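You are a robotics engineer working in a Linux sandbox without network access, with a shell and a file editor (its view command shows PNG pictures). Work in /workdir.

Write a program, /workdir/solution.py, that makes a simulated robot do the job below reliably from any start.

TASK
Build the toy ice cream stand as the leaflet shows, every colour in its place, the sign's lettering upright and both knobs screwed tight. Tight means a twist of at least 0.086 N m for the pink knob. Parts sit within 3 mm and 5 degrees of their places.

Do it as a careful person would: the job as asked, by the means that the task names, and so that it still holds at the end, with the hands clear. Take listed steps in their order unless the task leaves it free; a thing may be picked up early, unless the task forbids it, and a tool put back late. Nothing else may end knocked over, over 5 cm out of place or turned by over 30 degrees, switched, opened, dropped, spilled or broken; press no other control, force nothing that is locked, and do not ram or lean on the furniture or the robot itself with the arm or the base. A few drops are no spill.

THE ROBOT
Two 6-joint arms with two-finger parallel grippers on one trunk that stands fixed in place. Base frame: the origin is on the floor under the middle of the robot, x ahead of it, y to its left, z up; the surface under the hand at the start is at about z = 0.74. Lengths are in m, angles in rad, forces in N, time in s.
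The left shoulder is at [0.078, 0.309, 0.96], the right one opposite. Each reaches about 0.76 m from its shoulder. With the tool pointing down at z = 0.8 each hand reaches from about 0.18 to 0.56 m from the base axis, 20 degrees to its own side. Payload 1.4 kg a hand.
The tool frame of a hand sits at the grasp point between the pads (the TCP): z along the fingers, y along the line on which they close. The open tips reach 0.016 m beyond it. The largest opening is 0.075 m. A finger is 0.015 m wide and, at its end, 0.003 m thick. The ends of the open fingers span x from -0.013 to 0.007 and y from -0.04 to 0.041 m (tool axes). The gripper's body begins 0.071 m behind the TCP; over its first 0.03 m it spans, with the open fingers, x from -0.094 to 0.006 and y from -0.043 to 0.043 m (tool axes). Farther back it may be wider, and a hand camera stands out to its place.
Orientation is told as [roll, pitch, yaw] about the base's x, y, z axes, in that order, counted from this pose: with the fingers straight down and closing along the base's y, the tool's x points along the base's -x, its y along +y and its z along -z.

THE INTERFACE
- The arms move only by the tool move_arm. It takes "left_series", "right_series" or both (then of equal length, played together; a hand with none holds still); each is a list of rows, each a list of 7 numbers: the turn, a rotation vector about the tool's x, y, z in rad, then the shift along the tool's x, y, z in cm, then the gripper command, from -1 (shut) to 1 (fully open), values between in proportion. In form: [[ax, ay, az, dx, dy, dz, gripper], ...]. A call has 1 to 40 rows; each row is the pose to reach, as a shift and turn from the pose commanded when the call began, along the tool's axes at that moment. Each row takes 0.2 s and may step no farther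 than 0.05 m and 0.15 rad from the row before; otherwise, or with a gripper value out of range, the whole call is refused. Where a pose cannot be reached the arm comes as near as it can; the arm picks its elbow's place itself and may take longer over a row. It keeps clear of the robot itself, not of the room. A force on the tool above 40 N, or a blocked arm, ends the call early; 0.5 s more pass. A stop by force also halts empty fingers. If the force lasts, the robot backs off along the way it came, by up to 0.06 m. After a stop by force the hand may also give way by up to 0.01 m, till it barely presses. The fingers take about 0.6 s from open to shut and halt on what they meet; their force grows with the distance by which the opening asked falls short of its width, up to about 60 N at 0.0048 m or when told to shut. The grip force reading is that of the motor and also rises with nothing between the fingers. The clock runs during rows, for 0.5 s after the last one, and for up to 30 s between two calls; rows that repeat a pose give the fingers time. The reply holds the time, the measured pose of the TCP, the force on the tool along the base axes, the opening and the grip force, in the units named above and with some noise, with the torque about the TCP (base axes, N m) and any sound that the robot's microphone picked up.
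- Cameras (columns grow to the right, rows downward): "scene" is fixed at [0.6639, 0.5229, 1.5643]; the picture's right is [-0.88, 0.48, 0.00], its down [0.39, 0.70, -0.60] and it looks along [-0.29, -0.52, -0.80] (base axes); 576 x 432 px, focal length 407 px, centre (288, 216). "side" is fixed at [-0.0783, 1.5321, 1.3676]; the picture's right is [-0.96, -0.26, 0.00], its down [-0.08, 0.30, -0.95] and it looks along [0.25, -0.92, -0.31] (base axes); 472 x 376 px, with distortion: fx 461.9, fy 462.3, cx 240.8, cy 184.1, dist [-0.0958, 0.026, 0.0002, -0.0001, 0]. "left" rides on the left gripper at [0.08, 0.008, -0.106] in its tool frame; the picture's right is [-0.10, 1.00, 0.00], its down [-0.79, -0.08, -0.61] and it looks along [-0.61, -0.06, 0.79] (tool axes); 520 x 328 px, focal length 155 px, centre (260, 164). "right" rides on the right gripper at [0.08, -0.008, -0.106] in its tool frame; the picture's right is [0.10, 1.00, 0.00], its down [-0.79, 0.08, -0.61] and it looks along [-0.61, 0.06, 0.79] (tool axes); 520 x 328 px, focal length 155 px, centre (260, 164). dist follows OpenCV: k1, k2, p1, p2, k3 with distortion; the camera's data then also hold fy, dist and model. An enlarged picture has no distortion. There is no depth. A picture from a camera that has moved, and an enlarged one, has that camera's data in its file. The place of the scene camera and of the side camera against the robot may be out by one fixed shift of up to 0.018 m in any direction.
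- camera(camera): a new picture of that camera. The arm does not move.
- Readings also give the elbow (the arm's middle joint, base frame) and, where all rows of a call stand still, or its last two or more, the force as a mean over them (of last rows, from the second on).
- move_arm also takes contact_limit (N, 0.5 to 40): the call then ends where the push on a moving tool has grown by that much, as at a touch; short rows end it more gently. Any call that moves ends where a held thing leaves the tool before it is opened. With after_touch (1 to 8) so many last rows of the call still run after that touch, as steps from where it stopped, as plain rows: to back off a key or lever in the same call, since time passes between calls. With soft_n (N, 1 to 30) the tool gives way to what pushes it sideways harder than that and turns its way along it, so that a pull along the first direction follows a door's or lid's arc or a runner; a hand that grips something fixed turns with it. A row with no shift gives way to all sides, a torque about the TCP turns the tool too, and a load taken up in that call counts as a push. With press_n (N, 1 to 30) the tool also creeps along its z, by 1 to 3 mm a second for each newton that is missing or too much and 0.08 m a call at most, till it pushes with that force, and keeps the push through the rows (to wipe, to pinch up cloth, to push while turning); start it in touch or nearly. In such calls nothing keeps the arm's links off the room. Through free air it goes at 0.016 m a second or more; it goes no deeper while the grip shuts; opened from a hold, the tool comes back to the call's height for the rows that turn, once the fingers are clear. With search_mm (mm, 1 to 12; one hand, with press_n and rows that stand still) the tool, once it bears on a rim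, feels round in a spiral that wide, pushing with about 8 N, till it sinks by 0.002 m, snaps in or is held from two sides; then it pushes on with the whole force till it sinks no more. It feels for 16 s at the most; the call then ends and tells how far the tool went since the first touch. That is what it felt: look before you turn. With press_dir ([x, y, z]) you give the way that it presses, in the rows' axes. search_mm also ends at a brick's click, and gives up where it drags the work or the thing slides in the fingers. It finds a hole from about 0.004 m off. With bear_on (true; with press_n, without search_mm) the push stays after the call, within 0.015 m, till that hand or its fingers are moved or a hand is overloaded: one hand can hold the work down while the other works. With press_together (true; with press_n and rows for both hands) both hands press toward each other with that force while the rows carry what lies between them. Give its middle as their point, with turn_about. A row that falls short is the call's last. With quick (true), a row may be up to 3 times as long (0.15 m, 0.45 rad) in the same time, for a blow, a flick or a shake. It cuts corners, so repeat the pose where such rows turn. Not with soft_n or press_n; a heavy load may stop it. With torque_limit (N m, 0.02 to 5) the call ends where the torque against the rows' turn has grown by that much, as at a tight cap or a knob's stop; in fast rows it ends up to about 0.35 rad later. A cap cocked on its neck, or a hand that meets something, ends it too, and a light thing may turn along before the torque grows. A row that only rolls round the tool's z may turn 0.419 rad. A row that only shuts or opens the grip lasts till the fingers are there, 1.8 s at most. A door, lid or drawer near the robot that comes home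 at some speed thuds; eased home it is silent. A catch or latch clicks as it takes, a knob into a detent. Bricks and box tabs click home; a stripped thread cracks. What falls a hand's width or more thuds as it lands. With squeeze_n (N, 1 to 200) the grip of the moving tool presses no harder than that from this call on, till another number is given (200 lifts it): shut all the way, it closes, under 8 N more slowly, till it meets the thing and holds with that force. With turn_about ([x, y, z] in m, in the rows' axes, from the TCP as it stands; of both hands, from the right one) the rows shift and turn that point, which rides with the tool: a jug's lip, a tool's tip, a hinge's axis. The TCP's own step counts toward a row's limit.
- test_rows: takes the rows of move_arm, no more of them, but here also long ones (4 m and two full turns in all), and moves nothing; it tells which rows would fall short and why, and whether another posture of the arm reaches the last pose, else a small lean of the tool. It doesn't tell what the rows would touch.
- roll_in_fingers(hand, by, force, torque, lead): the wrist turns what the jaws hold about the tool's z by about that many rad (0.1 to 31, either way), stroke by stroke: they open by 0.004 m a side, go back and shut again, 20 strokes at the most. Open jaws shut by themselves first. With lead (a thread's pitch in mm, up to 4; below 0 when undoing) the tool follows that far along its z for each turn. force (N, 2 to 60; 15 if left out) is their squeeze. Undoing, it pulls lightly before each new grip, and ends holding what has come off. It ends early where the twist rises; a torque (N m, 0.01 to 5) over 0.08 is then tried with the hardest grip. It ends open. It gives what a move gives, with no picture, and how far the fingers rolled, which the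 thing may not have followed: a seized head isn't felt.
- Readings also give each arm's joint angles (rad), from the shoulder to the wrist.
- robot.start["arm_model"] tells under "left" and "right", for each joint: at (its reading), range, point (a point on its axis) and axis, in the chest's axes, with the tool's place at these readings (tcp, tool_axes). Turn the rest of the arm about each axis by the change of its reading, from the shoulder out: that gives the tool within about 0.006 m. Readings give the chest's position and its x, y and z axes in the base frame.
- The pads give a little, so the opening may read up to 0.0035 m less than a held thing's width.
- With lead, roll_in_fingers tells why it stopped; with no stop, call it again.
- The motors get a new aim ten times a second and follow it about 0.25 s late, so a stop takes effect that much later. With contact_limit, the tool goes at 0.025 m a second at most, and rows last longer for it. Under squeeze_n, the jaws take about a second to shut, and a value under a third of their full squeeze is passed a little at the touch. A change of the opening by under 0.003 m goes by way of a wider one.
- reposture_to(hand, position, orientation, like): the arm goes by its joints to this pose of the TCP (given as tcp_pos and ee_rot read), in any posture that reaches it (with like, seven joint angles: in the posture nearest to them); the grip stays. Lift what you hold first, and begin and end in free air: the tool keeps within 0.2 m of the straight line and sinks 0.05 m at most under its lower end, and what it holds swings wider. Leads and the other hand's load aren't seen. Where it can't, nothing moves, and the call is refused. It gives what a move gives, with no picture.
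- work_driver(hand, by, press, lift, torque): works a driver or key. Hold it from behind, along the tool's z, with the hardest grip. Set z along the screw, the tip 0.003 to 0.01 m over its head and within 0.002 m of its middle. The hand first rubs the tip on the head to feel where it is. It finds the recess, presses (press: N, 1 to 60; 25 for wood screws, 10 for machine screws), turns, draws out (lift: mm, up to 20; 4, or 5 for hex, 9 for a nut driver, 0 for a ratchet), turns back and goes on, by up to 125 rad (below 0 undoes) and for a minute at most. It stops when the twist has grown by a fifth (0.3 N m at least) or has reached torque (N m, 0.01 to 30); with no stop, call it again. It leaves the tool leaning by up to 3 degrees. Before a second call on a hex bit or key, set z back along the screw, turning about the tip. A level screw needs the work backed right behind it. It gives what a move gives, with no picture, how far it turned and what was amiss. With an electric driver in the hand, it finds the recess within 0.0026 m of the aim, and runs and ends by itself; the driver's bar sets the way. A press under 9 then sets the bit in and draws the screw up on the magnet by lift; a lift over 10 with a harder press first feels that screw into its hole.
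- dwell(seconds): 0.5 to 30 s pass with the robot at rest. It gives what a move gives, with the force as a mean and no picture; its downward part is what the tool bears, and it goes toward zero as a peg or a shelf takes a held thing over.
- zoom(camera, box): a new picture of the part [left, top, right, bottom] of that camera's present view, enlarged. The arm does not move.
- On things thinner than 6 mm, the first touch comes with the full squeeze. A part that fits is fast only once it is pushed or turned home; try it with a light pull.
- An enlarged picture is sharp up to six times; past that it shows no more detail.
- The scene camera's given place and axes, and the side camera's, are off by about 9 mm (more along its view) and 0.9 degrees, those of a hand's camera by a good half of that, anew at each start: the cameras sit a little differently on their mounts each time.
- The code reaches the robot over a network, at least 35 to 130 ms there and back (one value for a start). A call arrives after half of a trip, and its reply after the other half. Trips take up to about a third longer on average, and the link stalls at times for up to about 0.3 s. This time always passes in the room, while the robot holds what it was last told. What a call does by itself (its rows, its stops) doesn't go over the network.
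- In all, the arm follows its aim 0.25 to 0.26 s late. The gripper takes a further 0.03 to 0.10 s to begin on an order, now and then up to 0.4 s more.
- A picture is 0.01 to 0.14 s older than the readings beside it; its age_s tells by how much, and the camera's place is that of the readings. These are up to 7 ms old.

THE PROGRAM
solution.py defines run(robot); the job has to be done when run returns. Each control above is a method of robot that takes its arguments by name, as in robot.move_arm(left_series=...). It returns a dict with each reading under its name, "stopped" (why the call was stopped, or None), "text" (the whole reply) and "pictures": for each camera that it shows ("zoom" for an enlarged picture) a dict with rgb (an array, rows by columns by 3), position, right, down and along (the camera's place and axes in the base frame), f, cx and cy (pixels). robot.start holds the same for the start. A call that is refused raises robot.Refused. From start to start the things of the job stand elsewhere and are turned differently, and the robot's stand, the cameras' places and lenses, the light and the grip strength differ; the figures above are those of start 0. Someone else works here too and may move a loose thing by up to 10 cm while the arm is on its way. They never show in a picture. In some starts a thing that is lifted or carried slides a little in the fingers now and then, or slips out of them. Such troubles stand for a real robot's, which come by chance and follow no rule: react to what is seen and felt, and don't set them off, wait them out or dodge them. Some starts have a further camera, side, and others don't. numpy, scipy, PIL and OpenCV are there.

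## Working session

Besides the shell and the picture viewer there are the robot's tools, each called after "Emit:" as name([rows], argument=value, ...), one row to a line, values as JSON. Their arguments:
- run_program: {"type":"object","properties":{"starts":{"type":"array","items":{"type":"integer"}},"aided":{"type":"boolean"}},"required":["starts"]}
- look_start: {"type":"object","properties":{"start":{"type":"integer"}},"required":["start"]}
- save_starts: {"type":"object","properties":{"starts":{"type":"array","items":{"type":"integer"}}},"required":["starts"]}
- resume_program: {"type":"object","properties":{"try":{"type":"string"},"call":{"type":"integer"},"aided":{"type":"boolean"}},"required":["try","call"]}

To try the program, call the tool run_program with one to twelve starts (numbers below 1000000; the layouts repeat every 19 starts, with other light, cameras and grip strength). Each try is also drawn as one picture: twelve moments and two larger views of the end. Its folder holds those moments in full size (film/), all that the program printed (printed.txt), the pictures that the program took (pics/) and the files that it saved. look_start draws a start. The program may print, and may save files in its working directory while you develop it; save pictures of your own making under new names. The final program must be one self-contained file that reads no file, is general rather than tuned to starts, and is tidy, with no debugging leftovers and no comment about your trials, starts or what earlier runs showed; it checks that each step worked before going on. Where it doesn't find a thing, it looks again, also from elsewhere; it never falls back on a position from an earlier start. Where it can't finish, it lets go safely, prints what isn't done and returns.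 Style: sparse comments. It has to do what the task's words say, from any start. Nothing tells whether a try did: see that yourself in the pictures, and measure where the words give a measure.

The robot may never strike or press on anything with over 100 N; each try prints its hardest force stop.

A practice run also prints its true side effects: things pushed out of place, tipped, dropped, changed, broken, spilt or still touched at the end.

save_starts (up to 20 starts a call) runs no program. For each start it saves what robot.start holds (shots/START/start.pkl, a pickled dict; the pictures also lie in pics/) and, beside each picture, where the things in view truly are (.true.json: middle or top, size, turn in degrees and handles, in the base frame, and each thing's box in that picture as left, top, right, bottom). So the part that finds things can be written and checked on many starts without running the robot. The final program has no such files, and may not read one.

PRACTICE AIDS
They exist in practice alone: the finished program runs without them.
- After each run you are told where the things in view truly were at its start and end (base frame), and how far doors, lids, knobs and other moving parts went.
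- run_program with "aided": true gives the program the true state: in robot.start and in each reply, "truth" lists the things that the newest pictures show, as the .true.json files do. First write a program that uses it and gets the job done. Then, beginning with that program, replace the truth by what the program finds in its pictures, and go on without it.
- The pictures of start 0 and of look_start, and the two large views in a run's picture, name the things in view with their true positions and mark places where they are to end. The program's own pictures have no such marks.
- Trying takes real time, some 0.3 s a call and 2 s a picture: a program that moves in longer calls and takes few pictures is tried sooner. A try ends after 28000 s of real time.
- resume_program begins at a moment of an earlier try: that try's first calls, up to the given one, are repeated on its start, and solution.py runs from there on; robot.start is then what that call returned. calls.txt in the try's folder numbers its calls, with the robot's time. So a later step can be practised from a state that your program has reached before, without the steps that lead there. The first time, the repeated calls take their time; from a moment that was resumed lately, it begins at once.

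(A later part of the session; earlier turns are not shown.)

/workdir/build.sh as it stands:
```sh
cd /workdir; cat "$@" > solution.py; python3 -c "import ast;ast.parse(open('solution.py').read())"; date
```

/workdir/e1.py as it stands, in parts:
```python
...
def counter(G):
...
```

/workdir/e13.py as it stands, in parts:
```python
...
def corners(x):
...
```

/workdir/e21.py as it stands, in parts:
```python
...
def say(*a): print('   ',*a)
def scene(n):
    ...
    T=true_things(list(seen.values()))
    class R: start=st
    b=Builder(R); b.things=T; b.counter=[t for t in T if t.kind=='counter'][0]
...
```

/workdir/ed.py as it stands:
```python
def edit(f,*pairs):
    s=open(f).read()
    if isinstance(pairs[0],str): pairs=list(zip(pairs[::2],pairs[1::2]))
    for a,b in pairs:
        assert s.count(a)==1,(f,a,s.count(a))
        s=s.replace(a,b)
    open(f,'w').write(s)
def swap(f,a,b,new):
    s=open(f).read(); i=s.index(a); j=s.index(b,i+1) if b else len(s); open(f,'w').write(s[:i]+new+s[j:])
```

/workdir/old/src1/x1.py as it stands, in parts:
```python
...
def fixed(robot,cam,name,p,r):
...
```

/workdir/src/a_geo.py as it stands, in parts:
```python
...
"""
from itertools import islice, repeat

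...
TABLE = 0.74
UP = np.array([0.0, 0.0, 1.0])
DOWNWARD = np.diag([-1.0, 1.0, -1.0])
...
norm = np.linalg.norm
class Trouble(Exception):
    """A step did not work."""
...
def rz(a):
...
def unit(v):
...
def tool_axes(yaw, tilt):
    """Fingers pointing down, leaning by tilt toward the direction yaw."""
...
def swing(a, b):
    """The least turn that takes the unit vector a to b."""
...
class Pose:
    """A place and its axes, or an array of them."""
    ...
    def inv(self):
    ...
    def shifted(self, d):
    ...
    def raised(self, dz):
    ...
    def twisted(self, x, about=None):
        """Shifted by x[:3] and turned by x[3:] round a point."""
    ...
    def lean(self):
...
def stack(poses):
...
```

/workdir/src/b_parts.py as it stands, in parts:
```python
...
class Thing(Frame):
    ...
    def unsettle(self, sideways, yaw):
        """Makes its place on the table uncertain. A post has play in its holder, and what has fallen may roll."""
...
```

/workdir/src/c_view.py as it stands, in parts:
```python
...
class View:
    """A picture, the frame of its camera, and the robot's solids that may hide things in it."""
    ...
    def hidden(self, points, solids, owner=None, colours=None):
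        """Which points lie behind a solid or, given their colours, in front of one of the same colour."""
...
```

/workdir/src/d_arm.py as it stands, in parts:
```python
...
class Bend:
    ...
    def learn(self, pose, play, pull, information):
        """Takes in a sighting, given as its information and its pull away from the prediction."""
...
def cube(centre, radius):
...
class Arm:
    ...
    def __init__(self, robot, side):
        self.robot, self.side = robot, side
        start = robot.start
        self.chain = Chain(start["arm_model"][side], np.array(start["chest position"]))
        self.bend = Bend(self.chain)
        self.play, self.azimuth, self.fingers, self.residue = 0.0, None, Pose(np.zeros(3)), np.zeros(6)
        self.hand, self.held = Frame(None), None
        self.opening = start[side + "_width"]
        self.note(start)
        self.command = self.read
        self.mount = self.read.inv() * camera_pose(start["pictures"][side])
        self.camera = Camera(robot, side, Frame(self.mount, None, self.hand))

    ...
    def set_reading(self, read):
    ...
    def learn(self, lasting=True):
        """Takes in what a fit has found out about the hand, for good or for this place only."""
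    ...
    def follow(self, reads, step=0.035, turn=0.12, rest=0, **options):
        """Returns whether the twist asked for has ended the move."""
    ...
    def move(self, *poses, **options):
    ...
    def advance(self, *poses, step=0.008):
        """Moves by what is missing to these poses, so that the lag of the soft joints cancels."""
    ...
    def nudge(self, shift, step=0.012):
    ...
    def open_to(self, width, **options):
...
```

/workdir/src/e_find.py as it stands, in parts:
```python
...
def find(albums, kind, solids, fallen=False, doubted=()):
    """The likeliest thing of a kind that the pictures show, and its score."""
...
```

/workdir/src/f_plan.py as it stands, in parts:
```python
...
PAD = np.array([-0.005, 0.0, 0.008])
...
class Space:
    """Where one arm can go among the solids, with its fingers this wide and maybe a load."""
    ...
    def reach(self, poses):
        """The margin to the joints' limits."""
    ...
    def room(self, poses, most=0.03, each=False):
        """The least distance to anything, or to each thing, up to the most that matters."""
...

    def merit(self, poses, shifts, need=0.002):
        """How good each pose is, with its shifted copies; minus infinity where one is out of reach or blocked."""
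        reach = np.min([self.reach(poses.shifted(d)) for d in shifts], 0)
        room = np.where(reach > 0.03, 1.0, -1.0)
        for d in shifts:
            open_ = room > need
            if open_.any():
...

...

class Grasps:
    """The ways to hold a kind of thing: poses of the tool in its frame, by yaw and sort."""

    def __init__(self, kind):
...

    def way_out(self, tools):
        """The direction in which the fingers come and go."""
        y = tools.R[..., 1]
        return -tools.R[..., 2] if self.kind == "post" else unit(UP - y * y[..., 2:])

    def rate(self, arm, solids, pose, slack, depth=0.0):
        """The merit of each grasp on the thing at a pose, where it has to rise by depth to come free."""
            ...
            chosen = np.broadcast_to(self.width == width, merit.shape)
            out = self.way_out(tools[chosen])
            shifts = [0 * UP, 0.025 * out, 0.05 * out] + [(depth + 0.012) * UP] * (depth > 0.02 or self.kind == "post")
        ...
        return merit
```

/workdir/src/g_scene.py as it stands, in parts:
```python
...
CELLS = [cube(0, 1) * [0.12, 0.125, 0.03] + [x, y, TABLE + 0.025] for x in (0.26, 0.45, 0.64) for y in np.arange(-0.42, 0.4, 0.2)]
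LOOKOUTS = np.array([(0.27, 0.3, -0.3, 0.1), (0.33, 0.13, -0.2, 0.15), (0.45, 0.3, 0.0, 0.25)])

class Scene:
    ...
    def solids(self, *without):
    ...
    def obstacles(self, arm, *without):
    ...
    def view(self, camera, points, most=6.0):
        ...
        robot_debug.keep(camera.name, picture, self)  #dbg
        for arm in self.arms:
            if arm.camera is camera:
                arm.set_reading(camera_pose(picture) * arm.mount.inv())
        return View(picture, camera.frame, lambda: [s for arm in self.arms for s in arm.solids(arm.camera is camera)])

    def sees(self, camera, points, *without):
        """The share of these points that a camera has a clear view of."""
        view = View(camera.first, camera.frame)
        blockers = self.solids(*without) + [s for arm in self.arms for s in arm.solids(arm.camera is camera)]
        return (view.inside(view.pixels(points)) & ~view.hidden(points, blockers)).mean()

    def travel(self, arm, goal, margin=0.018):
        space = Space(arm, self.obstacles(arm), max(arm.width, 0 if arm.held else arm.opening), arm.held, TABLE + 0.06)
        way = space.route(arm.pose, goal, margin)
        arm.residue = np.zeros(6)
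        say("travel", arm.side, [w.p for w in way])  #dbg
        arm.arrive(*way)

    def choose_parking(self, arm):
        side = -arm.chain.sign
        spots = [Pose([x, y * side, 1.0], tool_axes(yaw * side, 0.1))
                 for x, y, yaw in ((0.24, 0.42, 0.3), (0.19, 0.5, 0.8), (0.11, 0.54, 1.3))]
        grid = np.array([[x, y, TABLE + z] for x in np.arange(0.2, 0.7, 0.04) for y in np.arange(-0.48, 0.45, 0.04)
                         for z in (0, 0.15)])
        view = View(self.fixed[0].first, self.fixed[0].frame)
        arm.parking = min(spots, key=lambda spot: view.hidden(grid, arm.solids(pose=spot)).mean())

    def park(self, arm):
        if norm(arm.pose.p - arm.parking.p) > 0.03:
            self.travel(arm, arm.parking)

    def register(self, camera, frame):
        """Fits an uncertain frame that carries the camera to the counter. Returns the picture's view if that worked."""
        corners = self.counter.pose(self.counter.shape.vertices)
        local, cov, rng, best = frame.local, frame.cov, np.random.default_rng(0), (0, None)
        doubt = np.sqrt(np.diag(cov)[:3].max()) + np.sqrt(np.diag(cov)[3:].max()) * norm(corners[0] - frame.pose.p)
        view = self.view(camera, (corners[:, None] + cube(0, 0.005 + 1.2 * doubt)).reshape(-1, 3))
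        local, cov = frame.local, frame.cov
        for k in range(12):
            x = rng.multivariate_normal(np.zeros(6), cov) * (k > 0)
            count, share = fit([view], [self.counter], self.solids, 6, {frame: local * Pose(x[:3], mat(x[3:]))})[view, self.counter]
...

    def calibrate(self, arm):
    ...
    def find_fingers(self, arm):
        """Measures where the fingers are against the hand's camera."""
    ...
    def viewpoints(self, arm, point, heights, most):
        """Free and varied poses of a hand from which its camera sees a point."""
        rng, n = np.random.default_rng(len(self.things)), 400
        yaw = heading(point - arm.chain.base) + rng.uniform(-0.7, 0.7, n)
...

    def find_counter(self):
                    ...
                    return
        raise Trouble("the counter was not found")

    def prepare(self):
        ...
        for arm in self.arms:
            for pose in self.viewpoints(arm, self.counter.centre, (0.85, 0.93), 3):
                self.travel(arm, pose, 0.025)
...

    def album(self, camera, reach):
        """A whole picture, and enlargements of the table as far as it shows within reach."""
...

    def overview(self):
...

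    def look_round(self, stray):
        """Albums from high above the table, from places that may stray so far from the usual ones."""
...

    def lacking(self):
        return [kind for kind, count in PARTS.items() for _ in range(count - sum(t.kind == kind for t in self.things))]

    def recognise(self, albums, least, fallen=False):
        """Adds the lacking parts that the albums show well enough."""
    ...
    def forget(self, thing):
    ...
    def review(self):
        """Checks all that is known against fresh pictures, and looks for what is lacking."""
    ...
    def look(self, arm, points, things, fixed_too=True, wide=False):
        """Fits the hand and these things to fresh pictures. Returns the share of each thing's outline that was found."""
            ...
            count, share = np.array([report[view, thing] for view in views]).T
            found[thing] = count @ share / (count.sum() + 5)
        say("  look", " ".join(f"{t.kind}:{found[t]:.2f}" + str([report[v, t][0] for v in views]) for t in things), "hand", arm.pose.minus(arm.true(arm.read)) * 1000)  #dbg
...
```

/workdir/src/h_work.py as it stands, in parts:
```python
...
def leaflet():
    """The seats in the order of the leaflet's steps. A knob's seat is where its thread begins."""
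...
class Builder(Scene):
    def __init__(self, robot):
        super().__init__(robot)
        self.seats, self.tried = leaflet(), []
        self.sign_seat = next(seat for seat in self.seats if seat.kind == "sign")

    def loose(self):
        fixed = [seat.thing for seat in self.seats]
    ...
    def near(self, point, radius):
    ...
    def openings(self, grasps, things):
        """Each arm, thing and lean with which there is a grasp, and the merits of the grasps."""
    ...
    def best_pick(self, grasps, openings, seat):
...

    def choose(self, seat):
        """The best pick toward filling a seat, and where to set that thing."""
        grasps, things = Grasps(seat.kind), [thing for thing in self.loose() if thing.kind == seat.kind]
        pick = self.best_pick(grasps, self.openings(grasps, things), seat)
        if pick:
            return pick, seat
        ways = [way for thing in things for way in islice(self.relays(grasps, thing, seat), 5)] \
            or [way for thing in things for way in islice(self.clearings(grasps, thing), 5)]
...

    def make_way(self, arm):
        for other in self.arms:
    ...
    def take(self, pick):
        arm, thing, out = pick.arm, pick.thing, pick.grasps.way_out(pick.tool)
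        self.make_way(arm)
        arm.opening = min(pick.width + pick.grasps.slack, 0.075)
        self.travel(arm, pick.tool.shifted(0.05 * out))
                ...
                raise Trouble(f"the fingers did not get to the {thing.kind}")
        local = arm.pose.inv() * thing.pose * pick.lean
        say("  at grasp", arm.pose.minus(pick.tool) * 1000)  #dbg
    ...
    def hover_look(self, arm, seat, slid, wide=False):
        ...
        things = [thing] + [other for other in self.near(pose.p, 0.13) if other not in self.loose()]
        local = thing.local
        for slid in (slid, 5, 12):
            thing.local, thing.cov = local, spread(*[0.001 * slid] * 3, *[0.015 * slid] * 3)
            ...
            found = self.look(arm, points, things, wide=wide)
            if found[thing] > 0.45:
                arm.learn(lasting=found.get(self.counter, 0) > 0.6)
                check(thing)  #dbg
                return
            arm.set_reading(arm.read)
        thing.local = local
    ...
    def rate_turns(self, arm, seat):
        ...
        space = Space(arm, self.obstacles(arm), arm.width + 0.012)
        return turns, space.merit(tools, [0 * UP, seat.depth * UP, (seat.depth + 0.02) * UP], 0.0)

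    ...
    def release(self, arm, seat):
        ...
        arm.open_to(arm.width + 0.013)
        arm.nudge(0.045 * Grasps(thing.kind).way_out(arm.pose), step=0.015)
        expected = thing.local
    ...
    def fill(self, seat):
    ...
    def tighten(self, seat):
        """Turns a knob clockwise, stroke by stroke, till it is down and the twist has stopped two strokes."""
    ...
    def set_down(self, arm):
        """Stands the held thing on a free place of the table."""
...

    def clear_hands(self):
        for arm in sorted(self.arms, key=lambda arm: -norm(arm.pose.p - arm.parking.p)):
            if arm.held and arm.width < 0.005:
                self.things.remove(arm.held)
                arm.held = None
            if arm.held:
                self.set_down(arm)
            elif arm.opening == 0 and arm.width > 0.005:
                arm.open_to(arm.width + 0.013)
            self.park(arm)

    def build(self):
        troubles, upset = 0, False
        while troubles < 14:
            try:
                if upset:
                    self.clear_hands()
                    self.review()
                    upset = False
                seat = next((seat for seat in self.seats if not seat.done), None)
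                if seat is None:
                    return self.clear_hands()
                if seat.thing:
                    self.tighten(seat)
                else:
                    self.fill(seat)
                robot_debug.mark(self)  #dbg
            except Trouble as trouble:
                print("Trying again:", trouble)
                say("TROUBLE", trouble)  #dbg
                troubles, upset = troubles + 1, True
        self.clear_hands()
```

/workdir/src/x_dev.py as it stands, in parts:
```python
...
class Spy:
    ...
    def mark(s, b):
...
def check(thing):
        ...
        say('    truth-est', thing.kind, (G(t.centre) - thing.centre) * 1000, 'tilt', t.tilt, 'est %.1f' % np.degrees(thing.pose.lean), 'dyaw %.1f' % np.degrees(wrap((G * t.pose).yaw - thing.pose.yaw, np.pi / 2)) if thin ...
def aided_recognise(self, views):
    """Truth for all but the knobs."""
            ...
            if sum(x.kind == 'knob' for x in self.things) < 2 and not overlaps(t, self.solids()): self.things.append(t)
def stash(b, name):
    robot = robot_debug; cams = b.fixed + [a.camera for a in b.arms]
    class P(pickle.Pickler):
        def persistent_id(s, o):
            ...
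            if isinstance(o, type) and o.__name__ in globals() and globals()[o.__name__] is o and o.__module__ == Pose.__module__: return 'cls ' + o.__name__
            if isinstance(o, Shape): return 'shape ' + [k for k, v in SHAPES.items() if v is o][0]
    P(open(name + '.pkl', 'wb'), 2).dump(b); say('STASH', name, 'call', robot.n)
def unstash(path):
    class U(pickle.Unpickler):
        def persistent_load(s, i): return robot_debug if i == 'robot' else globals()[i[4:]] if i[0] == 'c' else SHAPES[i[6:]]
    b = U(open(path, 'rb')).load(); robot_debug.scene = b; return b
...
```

```bash
cd /workdir && export OMP_NUM_THREADS=1 OPENBLAS_NUM_THREADS=1 && python3 - <<'E'
from ed import *
edit('src/a_geo.py','from itertools','from contextlib import suppress\nfrom itertools')
f='src/f_plan.py'
edit(f,'def merit(self, poses, shifts, need=0.002):','def merit(self, poses, shifts, need=0.002, margin=0.03):','reach > 0.03, 1.0','reach > margin, 1.0',
'''    def way_out(self, tools):
        """The direction in which the fingers come and go."""
        y = tools.R[..., 1]
        return -tools.R[..., 2] if self.kind == "post" else unit(UP - y * y[..., 2:])

''','','self.way_out(tools[chosen])','way_out(self.kind, tools[chosen])',
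'''class Grasps:''','''def way_out(kind, tools):
    """The direction in which the fingers come to a kind of thing and leave it."""
    y = tools.R[..., 1]
    return -tools.R[..., 2] if kind == "post" else unit(UP - y * y[..., 2:])


class Grasps:''')
f='src/g_scene.py'
edit(f,'count @ share / (count.sum() + 5)','(count @ share + 1.75) / (count.sum() + 5)')
swap(f,'        raise Trouble("the counter was not found")','    def album','''        for arm in self.arms:
            arm.move(self.lookouts(arm, 0.05)[0])
        raise Trouble("the counter was not found")

    def calibrate_fixed(self):
        for arm in self.arms:
            self.park(arm)
        for camera in self.fixed:
            if camera not in self.calibrated and self.register(camera, camera.frame):
                self.calibrated.append(camera)
                camera.frame.cov = None

    def survey(self):
        albums = self.overview() + self.look_round(0.02)
        score, stand = find(albums, "leaflet", [])
        say("leaflet %.2f" % score, stand and stand.pose.p)  #dbg
        if score > 0.25:
            self.things.append(stand)
        self.recognise(albums, 0.3)
        self.recognise(albums, 0.2)

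    def calibrate_arms(self):
        for arm in self.arms:
            for pose in self.viewpoints(arm, self.counter.centre, (0.85, 0.93), 3):
                self.travel(arm, pose, 0.025)
                self.calibrate(arm)
                if not arm.fingers.p.any():
                    self.find_fingers(arm)
            self.park(arm)
            if not arm.fingers.p.any():
                raise Trouble(f"the {arm.side} fingers do not show")

''')
swap(f,'    def look_round','    def lacking','''    def lookouts(self, arm, stray):
        """Poses high above the table, which stray a little from one time to the next."""
        side, spots = -arm.chain.sign, LOOKOUTS + stray * self.chance.uniform(-1, 1, (3, 4)) * [0.5, 1, 3, 1]
        return [Pose([x, y * side, 1.03], tool_axes(yaw * side, tilt)) for x, y, yaw, tilt in spots]

    def look_round(self, stray):
        albums = []
        for arm in self.arms:
            self.make_way(arm)
            for pose in self.lookouts(arm, stray):
                if Space(arm, self.obstacles(arm), 0.075).merit(stack([pose]), [0 * UP], 0.011)[0] > -np.inf:
                    self.travel(arm, pose)
                    if self.calibrate(arm):
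                        albums.append(self.album(arm.camera, 0.36))
            self.park(arm)
        return albums

''')
swap(f,'    def choose_parking','    def register','''    def spread_arms(self):
        """Takes each arm to the parking place where it hides least of the table."""
        view = View(self.fixed[0].first, self.fixed[0].frame)
        grid = np.array([[x, y, TABLE + z] for x in np.arange(0.2, 0.7, 0.04) for y in np.arange(-0.48, 0.45, 0.04)
                         for z in (0, 0.15)])
        for arm in self.arms:
            side = -arm.chain.sign
            spots = [Pose([x, y * side, 1.0], tool_axes(yaw * side, 0.1)) for x, y, yaw in PARKING]
            arm.parking = min(spots, key=lambda spot: view.hidden(grid, arm.solids(pose=spot)).mean())
            arm.move(Pose([*arm.pose.p[:2] * [0.9, 1], 1.0], arm.pose.R), arm.parking, rest=1)

    def park(self, arm):
        if norm(arm.pose.p - arm.parking.p) > 0.03:
            self.travel(arm, arm.parking)

    def make_way(self, arm):
        for other in self.arms:
            if other is not arm:
                self.park(other)

''')
edit(f,'LOOKOUTS = ','PARKING = ((0.24, 0.42, 0.3), (0.19, 0.5, 0.8), (0.11, 0.54, 1.3))\nLOOKOUTS = ',
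'rng, n = np.random.default_rng(len(self.things)), 400','rng, n = self.chance, 400',
'''            for pose in self.viewpoints(arm''','''            self.make_way(arm)
            for pose in self.viewpoints(arm''',
'''        local, cov, rng, best = frame.local, frame.cov, np.random.default_rng(0), (0, None)
        doubt = np.sqrt(np.diag(cov)[:3].max()) + np.sqrt(np.diag(cov)[3:].max()) * norm(corners[0] - frame.pose.p)
''','''        sd = np.sqrt(np.diag(frame.cov))
        doubt = sd[:3].max() + sd[3:].max() * norm(corners[0] - frame.pose.p)
''','''        local, cov = frame.local, frame.cov
        for k in range(12):
            x = rng.multivariate''','''        local, cov, best = frame.local, frame.cov, (0, None)
        for k in range(12):
            x = self.chance.multivariate')'''[:-2])
edit('src/d_arm.py','        self.command = self.read\n        self.mount','        self.command = self.parking = self.read\n        self.mount')
f='src/h_work.py'
swap(f,'    def make_way','        local = arm.pose.inv()','''    def approach(self, arm, thing, grasp):
        """Brings the tool to a pose on a thing, which it measures twice on the way. Returns the way out."""
        out = way_out(thing.kind, thing.pose * grasp)
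        self.make_way(arm)
        self.travel(arm, (thing.pose * grasp).shifted(0.05 * out))
        for gap in (0.022, 0.0):
            spot = arm.pose.p - 0.03 * out
            around = self.near(spot - 0.02 * out, 0.08)
            for other in set(around) & set(self.loose()):
                other.unsettle(0.003, 0.02)
            if self.look(arm, cube(spot, 0.04), around, fixed_too=gap > 0).get(thing, 0) < 0.4:
                self.forget(thing)
                raise Trouble(f"the {thing.kind} is not where it was")
            arm.learn(lasting=False)
            check(thing)  #dbg
            goal = (thing.pose * grasp).shifted(gap * out)
            arm.advance(goal.shifted(0.016 * out), goal)
            if norm(arm.pose.p - goal.p) > 0.008:
                raise Trouble(f"the fingers did not get to the {thing.kind}")
        return out

    def ease_out(self, sign):
        """With the shut fingertips, swings the end of the sign that is nearer the trunk away from it."""
        inward, outward = np.sign(sign.pose.R[0, :2])[:, None] * np.eye(3)[:2]
        R = np.array([swing(-UP, unit(a * inward - b * outward - UP)) @ rz(roll) @ DOWNWARD
                      for a in (0.3, 0.5) for b in (0, 0.15, 0.3, 0.45) for roll in np.arange(24) * np.pi / 12])
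        poses = Pose(-0.148 * inward - 0.002 * outward + 0.011 * UP - R @ [-0.002, 0, 0.014], R)
        tools, touch, push = sign.pose * poses, sign.pose.R @ inward * 0.009, sign.pose.R @ (0.02 * inward + 0.03 * outward)
        out = way_out("sign", tools)
        merit = np.array([np.minimum(Space(arm, self.solids(), 0).merit(tools, [0 * UP, 0.025 * out, 0.05 * out]),
                                     Space(arm, self.solids(sign), 0).merit(tools, [touch, touch + push]))
                          for arm in self.arms])
        if merit.max() == -np.inf:
            raise Trouble("no way to ease the sign out")
        which, k = np.unravel_index((merit + 0.2 * self.chance.random(merit.shape)).argmax(), merit.shape)
        arm = self.arms[which]
        say("ease out", arm.side, k, merit[which, k], sign.pose.p, sign.pose.yaw)  #dbg
        arm.open_to(0.001)
        self.approach(arm, sign, poses[k])
        start = arm.pose
        arm.advance(start.shifted(touch), start.shifted(touch + push), step=0.004)
        arm.nudge(-touch)
        arm.nudge(0.055 * out[k])
        self.park(arm)
        self.things.remove(sign)
        self.review()

    def take(self, pick):
        arm, thing = pick.arm, pick.thing
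        arm.opening = min(pick.width + pick.grasps.slack, 0.075)
        out = self.approach(arm, thing, pick.lean * pick.grasp)
''')
edit(f,'Grasps(thing.kind).way_out(arm.pose)','way_out(thing.kind, arm.pose)',
'(seat.depth + 0.02) * UP], 0.0)','(seat.depth + 0.02) * UP], -0.002, 0.01)',
'''            if found[thing] > 0.45:
''','''            if found[thing] > 0.45:
                if seat.depth and min(found.get(support, 1) for support in supports) < 0.25:
                    arm.set_reading(arm.read)
                    raise Trouble(f"the place of the {thing.kind} is not where it was")
''','''        local = thing.local
        for slid in''','''        local, supports = thing.local, [bearer.thing for bearer in seat.bearers] or [self.counter]
        for slid in''',
'''        self.seats, self.tried = leaflet(), []
''','''        self.seats, self.tried, self.pushes, self.refusal = leaflet(), [], 0, robot.Refused
''',
'''        pick = self.best_pick(grasps, self.openings(grasps, things), seat)
        if pick:
            return pick, seat
''','''        if not things:
            raise Trouble(f"the {seat.kind} was not found")
        pick = self.best_pick(grasps, self.openings(grasps, things), seat)
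        if self.cramped(things[0]) and not (pick and pick.merit > 2):
            self.ease_out(things[0])
            return self.choose(seat)
        if pick:
            return pick, seat
''','''    def choose(self, seat):''','''    def cramped(self, thing):
        """Whether this is the sign, close to the trunk, and has not yet been pushed too often."""
        nearest = thing.pose(thing.shape.vertices)[:, 0].min()
        return thing.kind == "sign" and thing.pose.lean < 0.1 and nearest < 0.2 and self.pushes < 5

    def choose(self, seat):''',
'''        inward, outward = np.sign''','''        self.pushes += 1
        inward, outward = np.sign''')
swap(f,'    def clear_hands',None,'''    def clear_hands(self):
        for arm in sorted(self.arms, key=lambda arm: -norm(arm.pose.p - arm.parking.p)):
            if arm.held:
                arm.open_to(0)
                if arm.width < 0.005:
                    self.things.remove(arm.held)
                    arm.held = None
            if arm.held:
                self.set_down(arm)
            elif arm.opening == 0:
                arm.open_to(arm.width + 0.013)
            self.park(arm)

    def let_go(self):
        """The last resort: lowers what a hand still holds till it rests on something, and leaves it there."""
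        for arm in self.arms:
            if arm.held:
                with suppress(Trouble):
                    bottom = arm.held.pose(arm.held.shape.vertices)[:, 2].min()
                    arm.follow([arm.command.raised(TABLE - bottom)], 0.01, contact_limit=8)
                arm.held = None
                with suppress(Trouble):
                    arm.open_to(arm.width + 0.013)
                    arm.nudge(0.06 * UP)
                    self.park(arm)

    def undone(self):
        return [seat for seat in self.seats if not seat.done]

    def tidy_up(self):
        self.clear_hands()
        self.review()

    def next_step(self):
        seat = self.undone()[0]
        if seat.thing:
            self.tighten(seat)
        else:
            self.fill(seat)
        robot_debug.mark(self)  #dbg

    def build(self, steps=None):
        """Prepares, then fills seat after seat. After a trouble, and at the end, all is checked anew."""
        steps = [self.spread_arms, self.find_counter, self.calibrate_fixed, self.survey, self.calibrate_arms] if steps is None else steps  #dbg
        troubles = []
        while steps or self.undone():
            try:
                if steps:
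                    steps[0]()
                    steps.pop(0)
                    if not steps: robot_debug.mark(self)  #dbg
                else:
                    self.next_step()
                    steps = [] if self.undone() else [self.tidy_up]
            except (Trouble, self.refusal) as trouble:
                print("Trouble:", trouble)
                say("TROUBLE", trouble)  #dbg
                troubles.append(str(trouble))
                if len(troubles) > 24 or troubles.count(troubles[-1]) > 7:
                    break
                steps = steps or [self.tidy_up]
        with suppress(Trouble, self.refusal):
            self.clear_hands()
        self.let_go()
        undone = ", ".join(seat.kind for seat in self.undone())
        print(f"Not done: {undone}." if undone else "The stand is built and both knobs are tight.")
''')
swap('src/x_dev.py','def aided_recognise','def stash','')
edit('src/x_dev.py',"if isinstance(o, Shape)","if o is robot.Refused: return 'refused'\n            if isinstance(o, Shape)","return robot_debug if i == 'robot' else","return robot_debug if i == 'robot' else robot_debug.Refused if i == 'refused' else")
edit('e15.py','class R: start=st','class R: start=st; Refused=ValueError')
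edit('e21.py','class R: start=st','class R: start=st; Refused=ValueError')
E
sed -n 55,75p src/g_scene.py
cat > e23.py <<'E'
from e21 import *
import lg
lg.say=say
for n in map(int,sys.argv[1:]):
    b,st,seen=scene(n); sign=[t for t in b.things if t.kind=='sign'][0]
    for seat in b.seats:
        if seat.kind=='sign': break
        seat.thing=[t for t in b.loose() if t.kind==seat.kind][0]; seat.thing.local=seat.pose(b.counter)
    class Stop(Exception): pass
    def app(arm,thing,grasp):
        T=thing.pose*grasp; print('   tool',T.p,'z',T.R[:,2],'x',T.R[:,0]); raise Stop
    b.approach=app
    for a in b.arms: a.open_to=lambda *a:None
    for i in range(5):
        try:
            t0=time.time(); pick,target=b.choose(seat); print(n,pick.arm.side,pick.merit,pick.grasp(PAD),pick.lean.lean,target is seat,time.time()-t0); break
        except Stop:
            inward, outward = np.sign(sign.pose.R[0, :2])[:, None] * np.eye(3)[:2]
            c=sign.pose(inward*0.06); a=-0.027/0.195*np.cross(inward,outward)[2]
            sign.local=sign.local.twisted(np.r_[sign.pose.R@inward*0.018,0,0,a],c)
E
python3 e23.py 0 13 17 18
```

```text
            side = -arm.chain.sign
            spots = [Pose([x, y * side, 1.0], tool_axes(yaw * side, 0.1)) for x, y, yaw in PARKING]
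            arm.parking = min(spots, key=lambda spot: view.hidden(grid, arm.solids(pose=spot)).mean())
            arm.move(Pose([*arm.pose.p[:2] * [0.9, 1], 1.0], arm.pose.R), arm.parking, rest=1)

    def park(self, arm):
        if norm(arm.pose.p - arm.parking.p) > 0.03:
            self.travel(arm, arm.parking)

    def make_way(self, arm):
        for other in self.arms:
            if other is not arm:
                self.park(other)

    def register(self, camera, frame):
        """Fits an uncertain frame that carries the camera to the counter. Returns the picture's view if that worked."""
        corners = self.counter.pose(self.counter.shape.vertices)
        sd = np.sqrt(np.diag(frame.cov))
        doubt = sd[:3].max() + sd[3:].max() * norm(corners[0] - frame.pose.p)
        view = self.view(camera, (corners[:, None] + cube(0, 0.005 + 1.2 * doubt)).reshape(-1, 3))
        local, cov, best = frame.local, frame.cov, (0, None)Traceback (most recent call last):
  File "/workdir/e23.py", line 16, in <module>
    t0=time.time(); pick,target=b.choose(seat); print(n,pick.arm.side,pick.merit,pick.grasp(PAD),pick.lean.lean,target is seat,time.time()-t0); break
                                ~~~~~~~~^^^^^^
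  File "/workdir/src/h_work.py", line 174, in choose
    self.ease_out(things[0])
    ~~~~~~~~~~~~~^^^^^^^^^^^
  File "/workdir/src/h_work.py", line 220, in ease_out
    raise Trouble("no way to ease the sign out")
lg.Trouble: no way to ease the sign out
```

```bash
cd /workdir && export OMP_NUM_THREADS=1 OPENBLAS_NUM_THREADS=1 && cat > e24.py <<'E'
from e21 import *
for n in map(int,sys.argv[1:]):
    b,st,seen=scene(n); sign=[t for t in b.things if t.kind=='sign'][0]
    for seat in b.seats:
        if seat.kind=='sign': break
        seat.thing=[t for t in b.loose() if t.kind==seat.kind][0]; seat.thing.local=seat.pose(b.counter)
    for e in (1,-1):
        inward, outward = np.sign(sign.pose.R[0, :2])[:, None] * np.eye(3)[:2]; inward=inward*e
        P=[(a,bb,roll) for a in (0.1,0.3, 0.5,0.8,1.2) for bb in (0, 0.15, 0.3, 0.45,0.6,0.8) for roll in np.arange(24) * np.pi / 12]
        R = np.array([swing(-UP, unit(a * inward - bb * outward - UP)) @ rz(roll) @ DOWNWARD for a,bb,roll in P])
        poses = Pose(-0.148 * inward - 0.002 * outward + 0.011 * UP - R @ [-0.002, 0, 0.014], R); tools=sign.pose*poses
        for arm in b.arms:
            S=Space(arm,b.solids(),0); reach=S.reach(tools); room=S.room(tools,each=True)
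            k=np.argsort(-np.minimum(reach/20,room.min(0)))[:3]
            print(n,e,tools.p[0].round(3),arm.side,(reach>0.03).sum(),(room.min(0)>0.002).sum(),[(np.round(P[i],2).tolist(),round(reach[i],2),round(room[:,i].min()*1000,1),int(room[:,i].argmin())) for i in k])
E
python3 e24.py 0 13 17 | sed 's/np.float64//g'
```

```text
0 1 [ 0.18  -0.131  0.765] left 59 35 [([0.1, 0.3, 1.57], (0.17), (5.1), 41), ([0.1, 0.3, 1.83], (0.24), (3.7), 41), ([0.1, 0.45, 1.83], (0.07), (4.2), 41)]
0 1 [ 0.18  -0.131  0.765] right 483 35 [([0.3, 0.8, 0.26], (0.45), (6.8), 0), ([0.3, 0.3, 1.57], (0.55), (6.7), 1), ([0.3, 0.45, 1.57], (0.67), (6.5), 0)]
0 -1 [0.211 0.166 0.765] left 501 145 [([1.2, 0.8, 1.05], (0.4), (7.9), 41), ([0.3, 0.15, 2.09], (0.54), (7.2), 0), ([1.2, 0.6, 0.79], (0.37), (7.2), 41)]
0 -1 [0.211 0.166 0.765] right 18 133 [([0.1, 0.15, 1.31], (0.2), (0.7), 11), ([0.1, 0.15, 1.57], (-0.04), (5.1), 41), ([0.1, 0.0, 1.83], (-0.03), (-4.0), 1)]
13 1 [ 0.188 -0.095  0.765] left 114 65 [([0.1, 0.3, 1.57], (0.36), (5.1), 41), ([0.1, 0.15, 1.57], (0.48), (5.1), 41), ([0.1, 0.45, 1.57], (0.24), (4.4), 41)]
13 1 [ 0.188 -0.095  0.765] right 490 65 [([0.3, 0.3, 1.57], (0.67), (7.0), 1), ([0.3, 0.8, 0.26], (0.37), (6.8), 0), ([0.3, 0.3, 1.31], (0.64), (6.8), 0)]
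13 -1 [0.204 0.203 0.765] left 506 160 [([0.3, 0.15, 2.09], (0.47), (7.2), 0), ([0.3, 0.3, 1.57], (0.64), (7.0), 1), ([0.5, 0.6, 1.31], (0.73), (6.9), 0)]
13 -1 [0.204 0.203 0.765] right 1 160 [([0.1, 0.0, 1.05], (-0.18), (-10.7), 1), ([0.1, 0.15, 0.52], (-0.22), (-5.7), 41), ([0.1, 0.0, 0.79], (-0.01), (-11.6), 1)]
17 1 [ 0.187 -0.24   0.765] left 0 53 [([0.1, 0.0, 0.0], (-0.26), (-11.9), 1), ([0.1, 0.0, 0.26], (-0.26), (-10.6), 1), ([0.1, 0.0, 0.52], (-0.26), (-10.4), 1)]
17 1 [ 0.187 -0.24   0.765] right 504 51 [([0.3, 0.8, 0.26], (0.69), (6.8), 0), ([0.3, 0.3, 1.31], (0.53), (6.8), 0), ([0.3, 0.6, 0.26], (0.65), (6.8), 0)]
17 -1 [0.197 0.058 0.765] left 497 90 [([0.3, 0.3, 1.57], (0.8), (7.0), 1), ([0.3, 0.8, 2.88], (0.33), (6.8), 0), ([0.3, 0.3, 1.83], (0.8), (6.8), 0)]
17 -1 [0.197 0.058 0.765] right 187 90 [([0.3, 0.3, 1.57], (0.23), (7.0), 1), ([0.3, 0.3, 1.83], (0.2), (6.8), 0), ([0.3, 0.3, 2.09], (0.17), (6.5), 0)]
```

```bash
cd /workdir && export OMP_NUM_THREADS=1 OPENBLAS_NUM_THREADS=1 && cat > e24.py <<'E'
from e21 import *
for n in map(int,sys.argv[1:]):
    b,st,seen=scene(n); sign=[t for t in b.things if t.kind=='sign'][0]
    for seat in b.seats:
        if seat.kind=='sign': break
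        seat.thing=[t for t in b.loose() if t.kind==seat.kind][0]; seat.thing.local=seat.pose(b.counter)
    for e in (1,):
        inward, outward = np.sign(sign.pose.R[0, :2])[:, None] * np.eye(3)[:2]; inward=inward*e
        P=[(a,bb,roll) for a in (0.3, 0.5) for bb in (0, 0.15, 0.3, 0.45,0.6,0.8) for roll in np.arange(24) * np.pi / 12]
        R = np.array([swing(-UP, unit(a * inward - bb * outward - UP)) @ rz(roll) @ DOWNWARD for a,bb,roll in P])
        poses = Pose(-0.148 * inward - 0.002 * outward + 0.011 * UP - R @ [-0.002, 0, 0.014], R); tools=sign.pose*poses
        touch, push = sign.pose.R @ inward * 0.009, sign.pose.R @ (0.02 * inward + 0.03 * outward); out=way_out('sign',tools)
        arm=b.arms[1]; own=[None]*3+[s[2].kind for s in b.solids()]
        S=Space(arm,b.solids(),0);  k=np.flatnonzero(np.isfinite(S.merit(tools,[0*UP])))
        for i in k[:12]:
            o=str(np.round(P[i],2))
            for d,S2 in ((0*UP,S),(0.025*out,S),(0.05*out,S),(touch,Space(arm,b.solids(sign),0)),(touch+push,Space(arm,b.solids(sign),0))):
                T=tools.shifted(d)[[i]]; room=S2.room(T,each=True)[:,0]; o+=' | %.2f %.1f %s'%(S2.reach(T)[0],1000*room.min(),room.argmin())
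            print(o)
E
python3 e24.py 0 17
```

```text
[0.3  0.3  1.57] | 0.55 6.7 1 | 0.55 3.2 1 | 0.56 0.3 1 | 0.57 7.0 1 | 0.72 2.9 32
[0.3  0.45 1.31] | 0.64 6.1 0 | 0.63 2.4 1 | 0.64 -0.3 1 | 0.65 6.1 0 | 0.75 -3.2 3
[0.3  0.45 1.57] | 0.67 6.5 0 | 0.66 3.7 1 | 0.66 0.2 1 | 0.68 6.5 0 | 0.74 -1.6 3
[0.3  0.45 1.83] | 0.68 4.3 1 | 0.68 5.1 1 | 0.69 3.9 1 | 0.70 4.3 1 | 0.74 -10.7 30
[0.3  0.6  0.26] | 0.39 2.3 1 | 0.39 3.4 41 | 0.40 16.9 41 | 0.35 3.3 1 | 0.34 6.8 0
[0.3  0.6  0.52] | 0.63 2.6 1 | 0.64 2.6 41 | 0.64 16.6 41 | 0.61 3.5 1 | 0.60 6.1 0
[0.3  0.6  0.79] | 0.68 5.6 1 | 0.69 4.4 41 | 0.72 11.2 1 | 0.69 5.6 0 | 0.72 5.6 0
[0.3  0.6  1.05] | 0.72 5.4 0 | 0.72 4.6 1 | 0.73 4.6 1 | 0.72 5.4 0 | 0.72 -3.1 3
[0.3  0.6  1.83] | 0.70 2.6 3 | 0.71 5.4 1 | 0.72 3.5 1 | 0.69 1.6 3 | 0.69 -11.4 39
[0.3 0.8 0. ] | 0.18 2.4 1 | 0.20 2.5 33 | 0.22 0.7 36 | 0.15 3.4 1 | 0.13 -16.6 33
[0.3  0.8  0.26] | 0.45 6.8 0 | 0.45 1.9 41 | 0.46 16.0 41 | 0.42 6.8 0 | 0.40 -1.2 33
[0.3  0.8  0.52] | 0.71 4.9 0 | 0.70 0.6 41 | 0.64 13.6 41 | 0.68 4.9 0 | 0.66 4.9 0
[0.3  0.3  1.31] | 0.53 6.8 0 | 0.54 8.2 2 | 0.56 5.2 2 | 0.53 6.8 0 | 0.66 -1.9 3
[0.3  0.45 0.79] | 0.61 5.9 1 | 0.62 6.0 41 | 0.64 14.5 1 | 0.61 6.0 0 | 0.73 6.0 0
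[0.3  0.45 1.05] | 0.63 5.9 0 | 0.64 9.3 41 | 0.65 9.7 1 | 0.63 5.9 0 | 0.76 3.2 3
[0.3  0.45 1.31] | 0.65 6.1 0 | 0.65 9.6 1 | 0.66 7.4 1 | 0.65 6.1 0 | 0.79 -4.7 3
[0.3  0.45 1.57] | 0.66 6.5 0 | 0.66 10.9 1 | 0.68 8.3 1 | 0.66 6.5 0 | 0.80 -15.7 39
[0.3  0.45 1.83] | 0.66 4.3 1 | 0.67 12.6 1 | 0.69 12.5 1 | 0.66 4.3 1 | 0.80 -13.1 39
[0.3 0.6 0. ] | 0.61 5.5 1 | 0.64 5.7 41 | 0.59 13.4 36 | 0.60 5.8 1 | 0.53 -8.3 33
[0.3  0.6  0.26] | 0.65 6.8 0 | 0.69 3.4 41 | 0.60 16.9 41 | 0.64 6.8 0 | 0.77 6.8 0
[0.3  0.6  0.52] | 0.68 6.1 0 | 0.71 2.6 41 | 0.61 16.6 41 | 0.68 6.1 0 | 0.77 6.1 0
[0.3  0.6  0.79] | 0.72 5.6 0 | 0.72 4.4 41 | 0.62 17.7 1 | 0.71 5.6 0 | 0.76 5.6 0
[0.3  0.6  1.05] | 0.74 5.4 0 | 0.72 8.0 41 | 0.62 11.5 1 | 0.74 5.4 0 | 0.75 -3.5 3
[0.3  0.6  1.31] | 0.76 3.4 3 | 0.72 10.5 1 | 0.62 8.2 1 | 0.76 -5.4 3 | 0.75 -10.5 3
```

```bash
cd /workdir && export OMP_NUM_THREADS=1 OPENBLAS_NUM_THREADS=1 && python3 - <<'E'
from ed import *
edit('src/h_work.py','for a in (0.3, 0.5) for b in (0, 0.15, 0.3, 0.45) for roll in np.arange(24) * np.pi / 12])','for a in (0.25, 0.4, 0.55) for b in np.arange(9) / 10 for roll in np.arange(36) * np.pi / 18])')
E
python3 e23.py 0 13 17 18
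```

```text
    ease out right 545 1.5725236979327182 [0.197 0.015 0.74 ] -1.6755160819145565
   tool [ 0.1847 -0.136   0.7635] z [-0.4501  0.3735 -0.8111] x [-0.5502  0.5994  0.5814]
0 right 2.2982126142583983 [0.    0.    0.022] 0.27000000000000035 True 3.923727512359619
    ease out right 117 1.897609906346561 [0.198 0.052 0.74 ] -1.6231562043547263
   tool [ 0.1901 -0.0991  0.7646] z [-0.2669  0.2472 -0.9315] x [-0.96    0.0166  0.2794]
    ease out left 82 1.9365934327221215 [0.2072 0.0701 0.74  ] -1.4846946658931879
   tool [0.193  0.2205 0.7648] z [-0.1693 -0.2536 -0.9524] x [-0.9464 -0.228   0.2289]
13 left 3.0608971919763794 [0.    0.    0.022] 0.1499999999999988 True 3.5512619018554688
    ease out right 868 1.6334632855364424 [ 0.194 -0.093  0.74 ] -1.6057029118347832
   tool [ 0.1922 -0.2458  0.7631] z [-0.4502  0.4425 -0.7756] x [-0.457   0.632   0.6259]
17 right 2.3177175791593516 [0.    0.    0.022] 0.27000000000000035 True 3.3366525173187256
18 right 2.865678006278062 [0.    0.    0.022] 0.1499999999999988 True 4.966101169586182
```

```bash
cd /workdir && export OMP_NUM_THREADS=1 OPENBLAS_NUM_THREADS=1 && python3 - <<'E'
from ed import *
f='src/h_work.py'
swap(f,'    def build(self','        with suppress(Trouble, self.refusal)','''    def build(self):
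        """Prepares, then fills seat after seat. After a trouble, and at the end, all is checked anew."""
        troubles = []
        while self.chores or self.undone():
            try:
                if self.chores:
                    self.chores[0]()
                    self.chores.pop(0)
                else:
                    self.next_step()
                    self.chores = [] if self.undone() else [self.tidy_up]
                if not self.chores: robot_debug.mark(self)  #dbg
            except (Trouble, self.refusal) as trouble:
                print("Trouble:", trouble)
                say("TROUBLE", trouble)  #dbg
                troubles.append(str(trouble))
                if len(troubles) > 24 or troubles.count(troubles[-1]) > 7:
                    break
                self.chores = self.chores or [self.tidy_up]
''')
edit(f,'''        robot_debug.mark(self)  #dbg

    def build''','''
    def build''','''        self.sign_seat = next(seat for seat in self.seats if seat.kind == "sign")
''','''        self.sign_seat = next(seat for seat in self.seats if seat.kind == "sign")
        self.chores = [self.spread_arms, self.find_counter, self.calibrate_fixed, self.survey, self.calibrate_arms]
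''')
E
cat > exp.py <<'E'
@guarded
def run(robot):
    b=Builder(robot)
    while b.chores: b.chores.pop(0)()
    robot.mark(b)
    b.review()
    s=b.sign_seat; sign=[t for t in b.things if t.kind=='sign'][0]
    if b.cramped(sign):
        b.ease_out(sign); sign=[t for t in b.things if t.kind=='sign'][0]; say('sign now',sign.pose.p,sign.pose.yaw)
E
bash build.sh src/[a-w]_*.py src/x_dev.py exp.py; python3 -m pyflakes solution.py 2>/dev/null | head
```

```text
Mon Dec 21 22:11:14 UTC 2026
```

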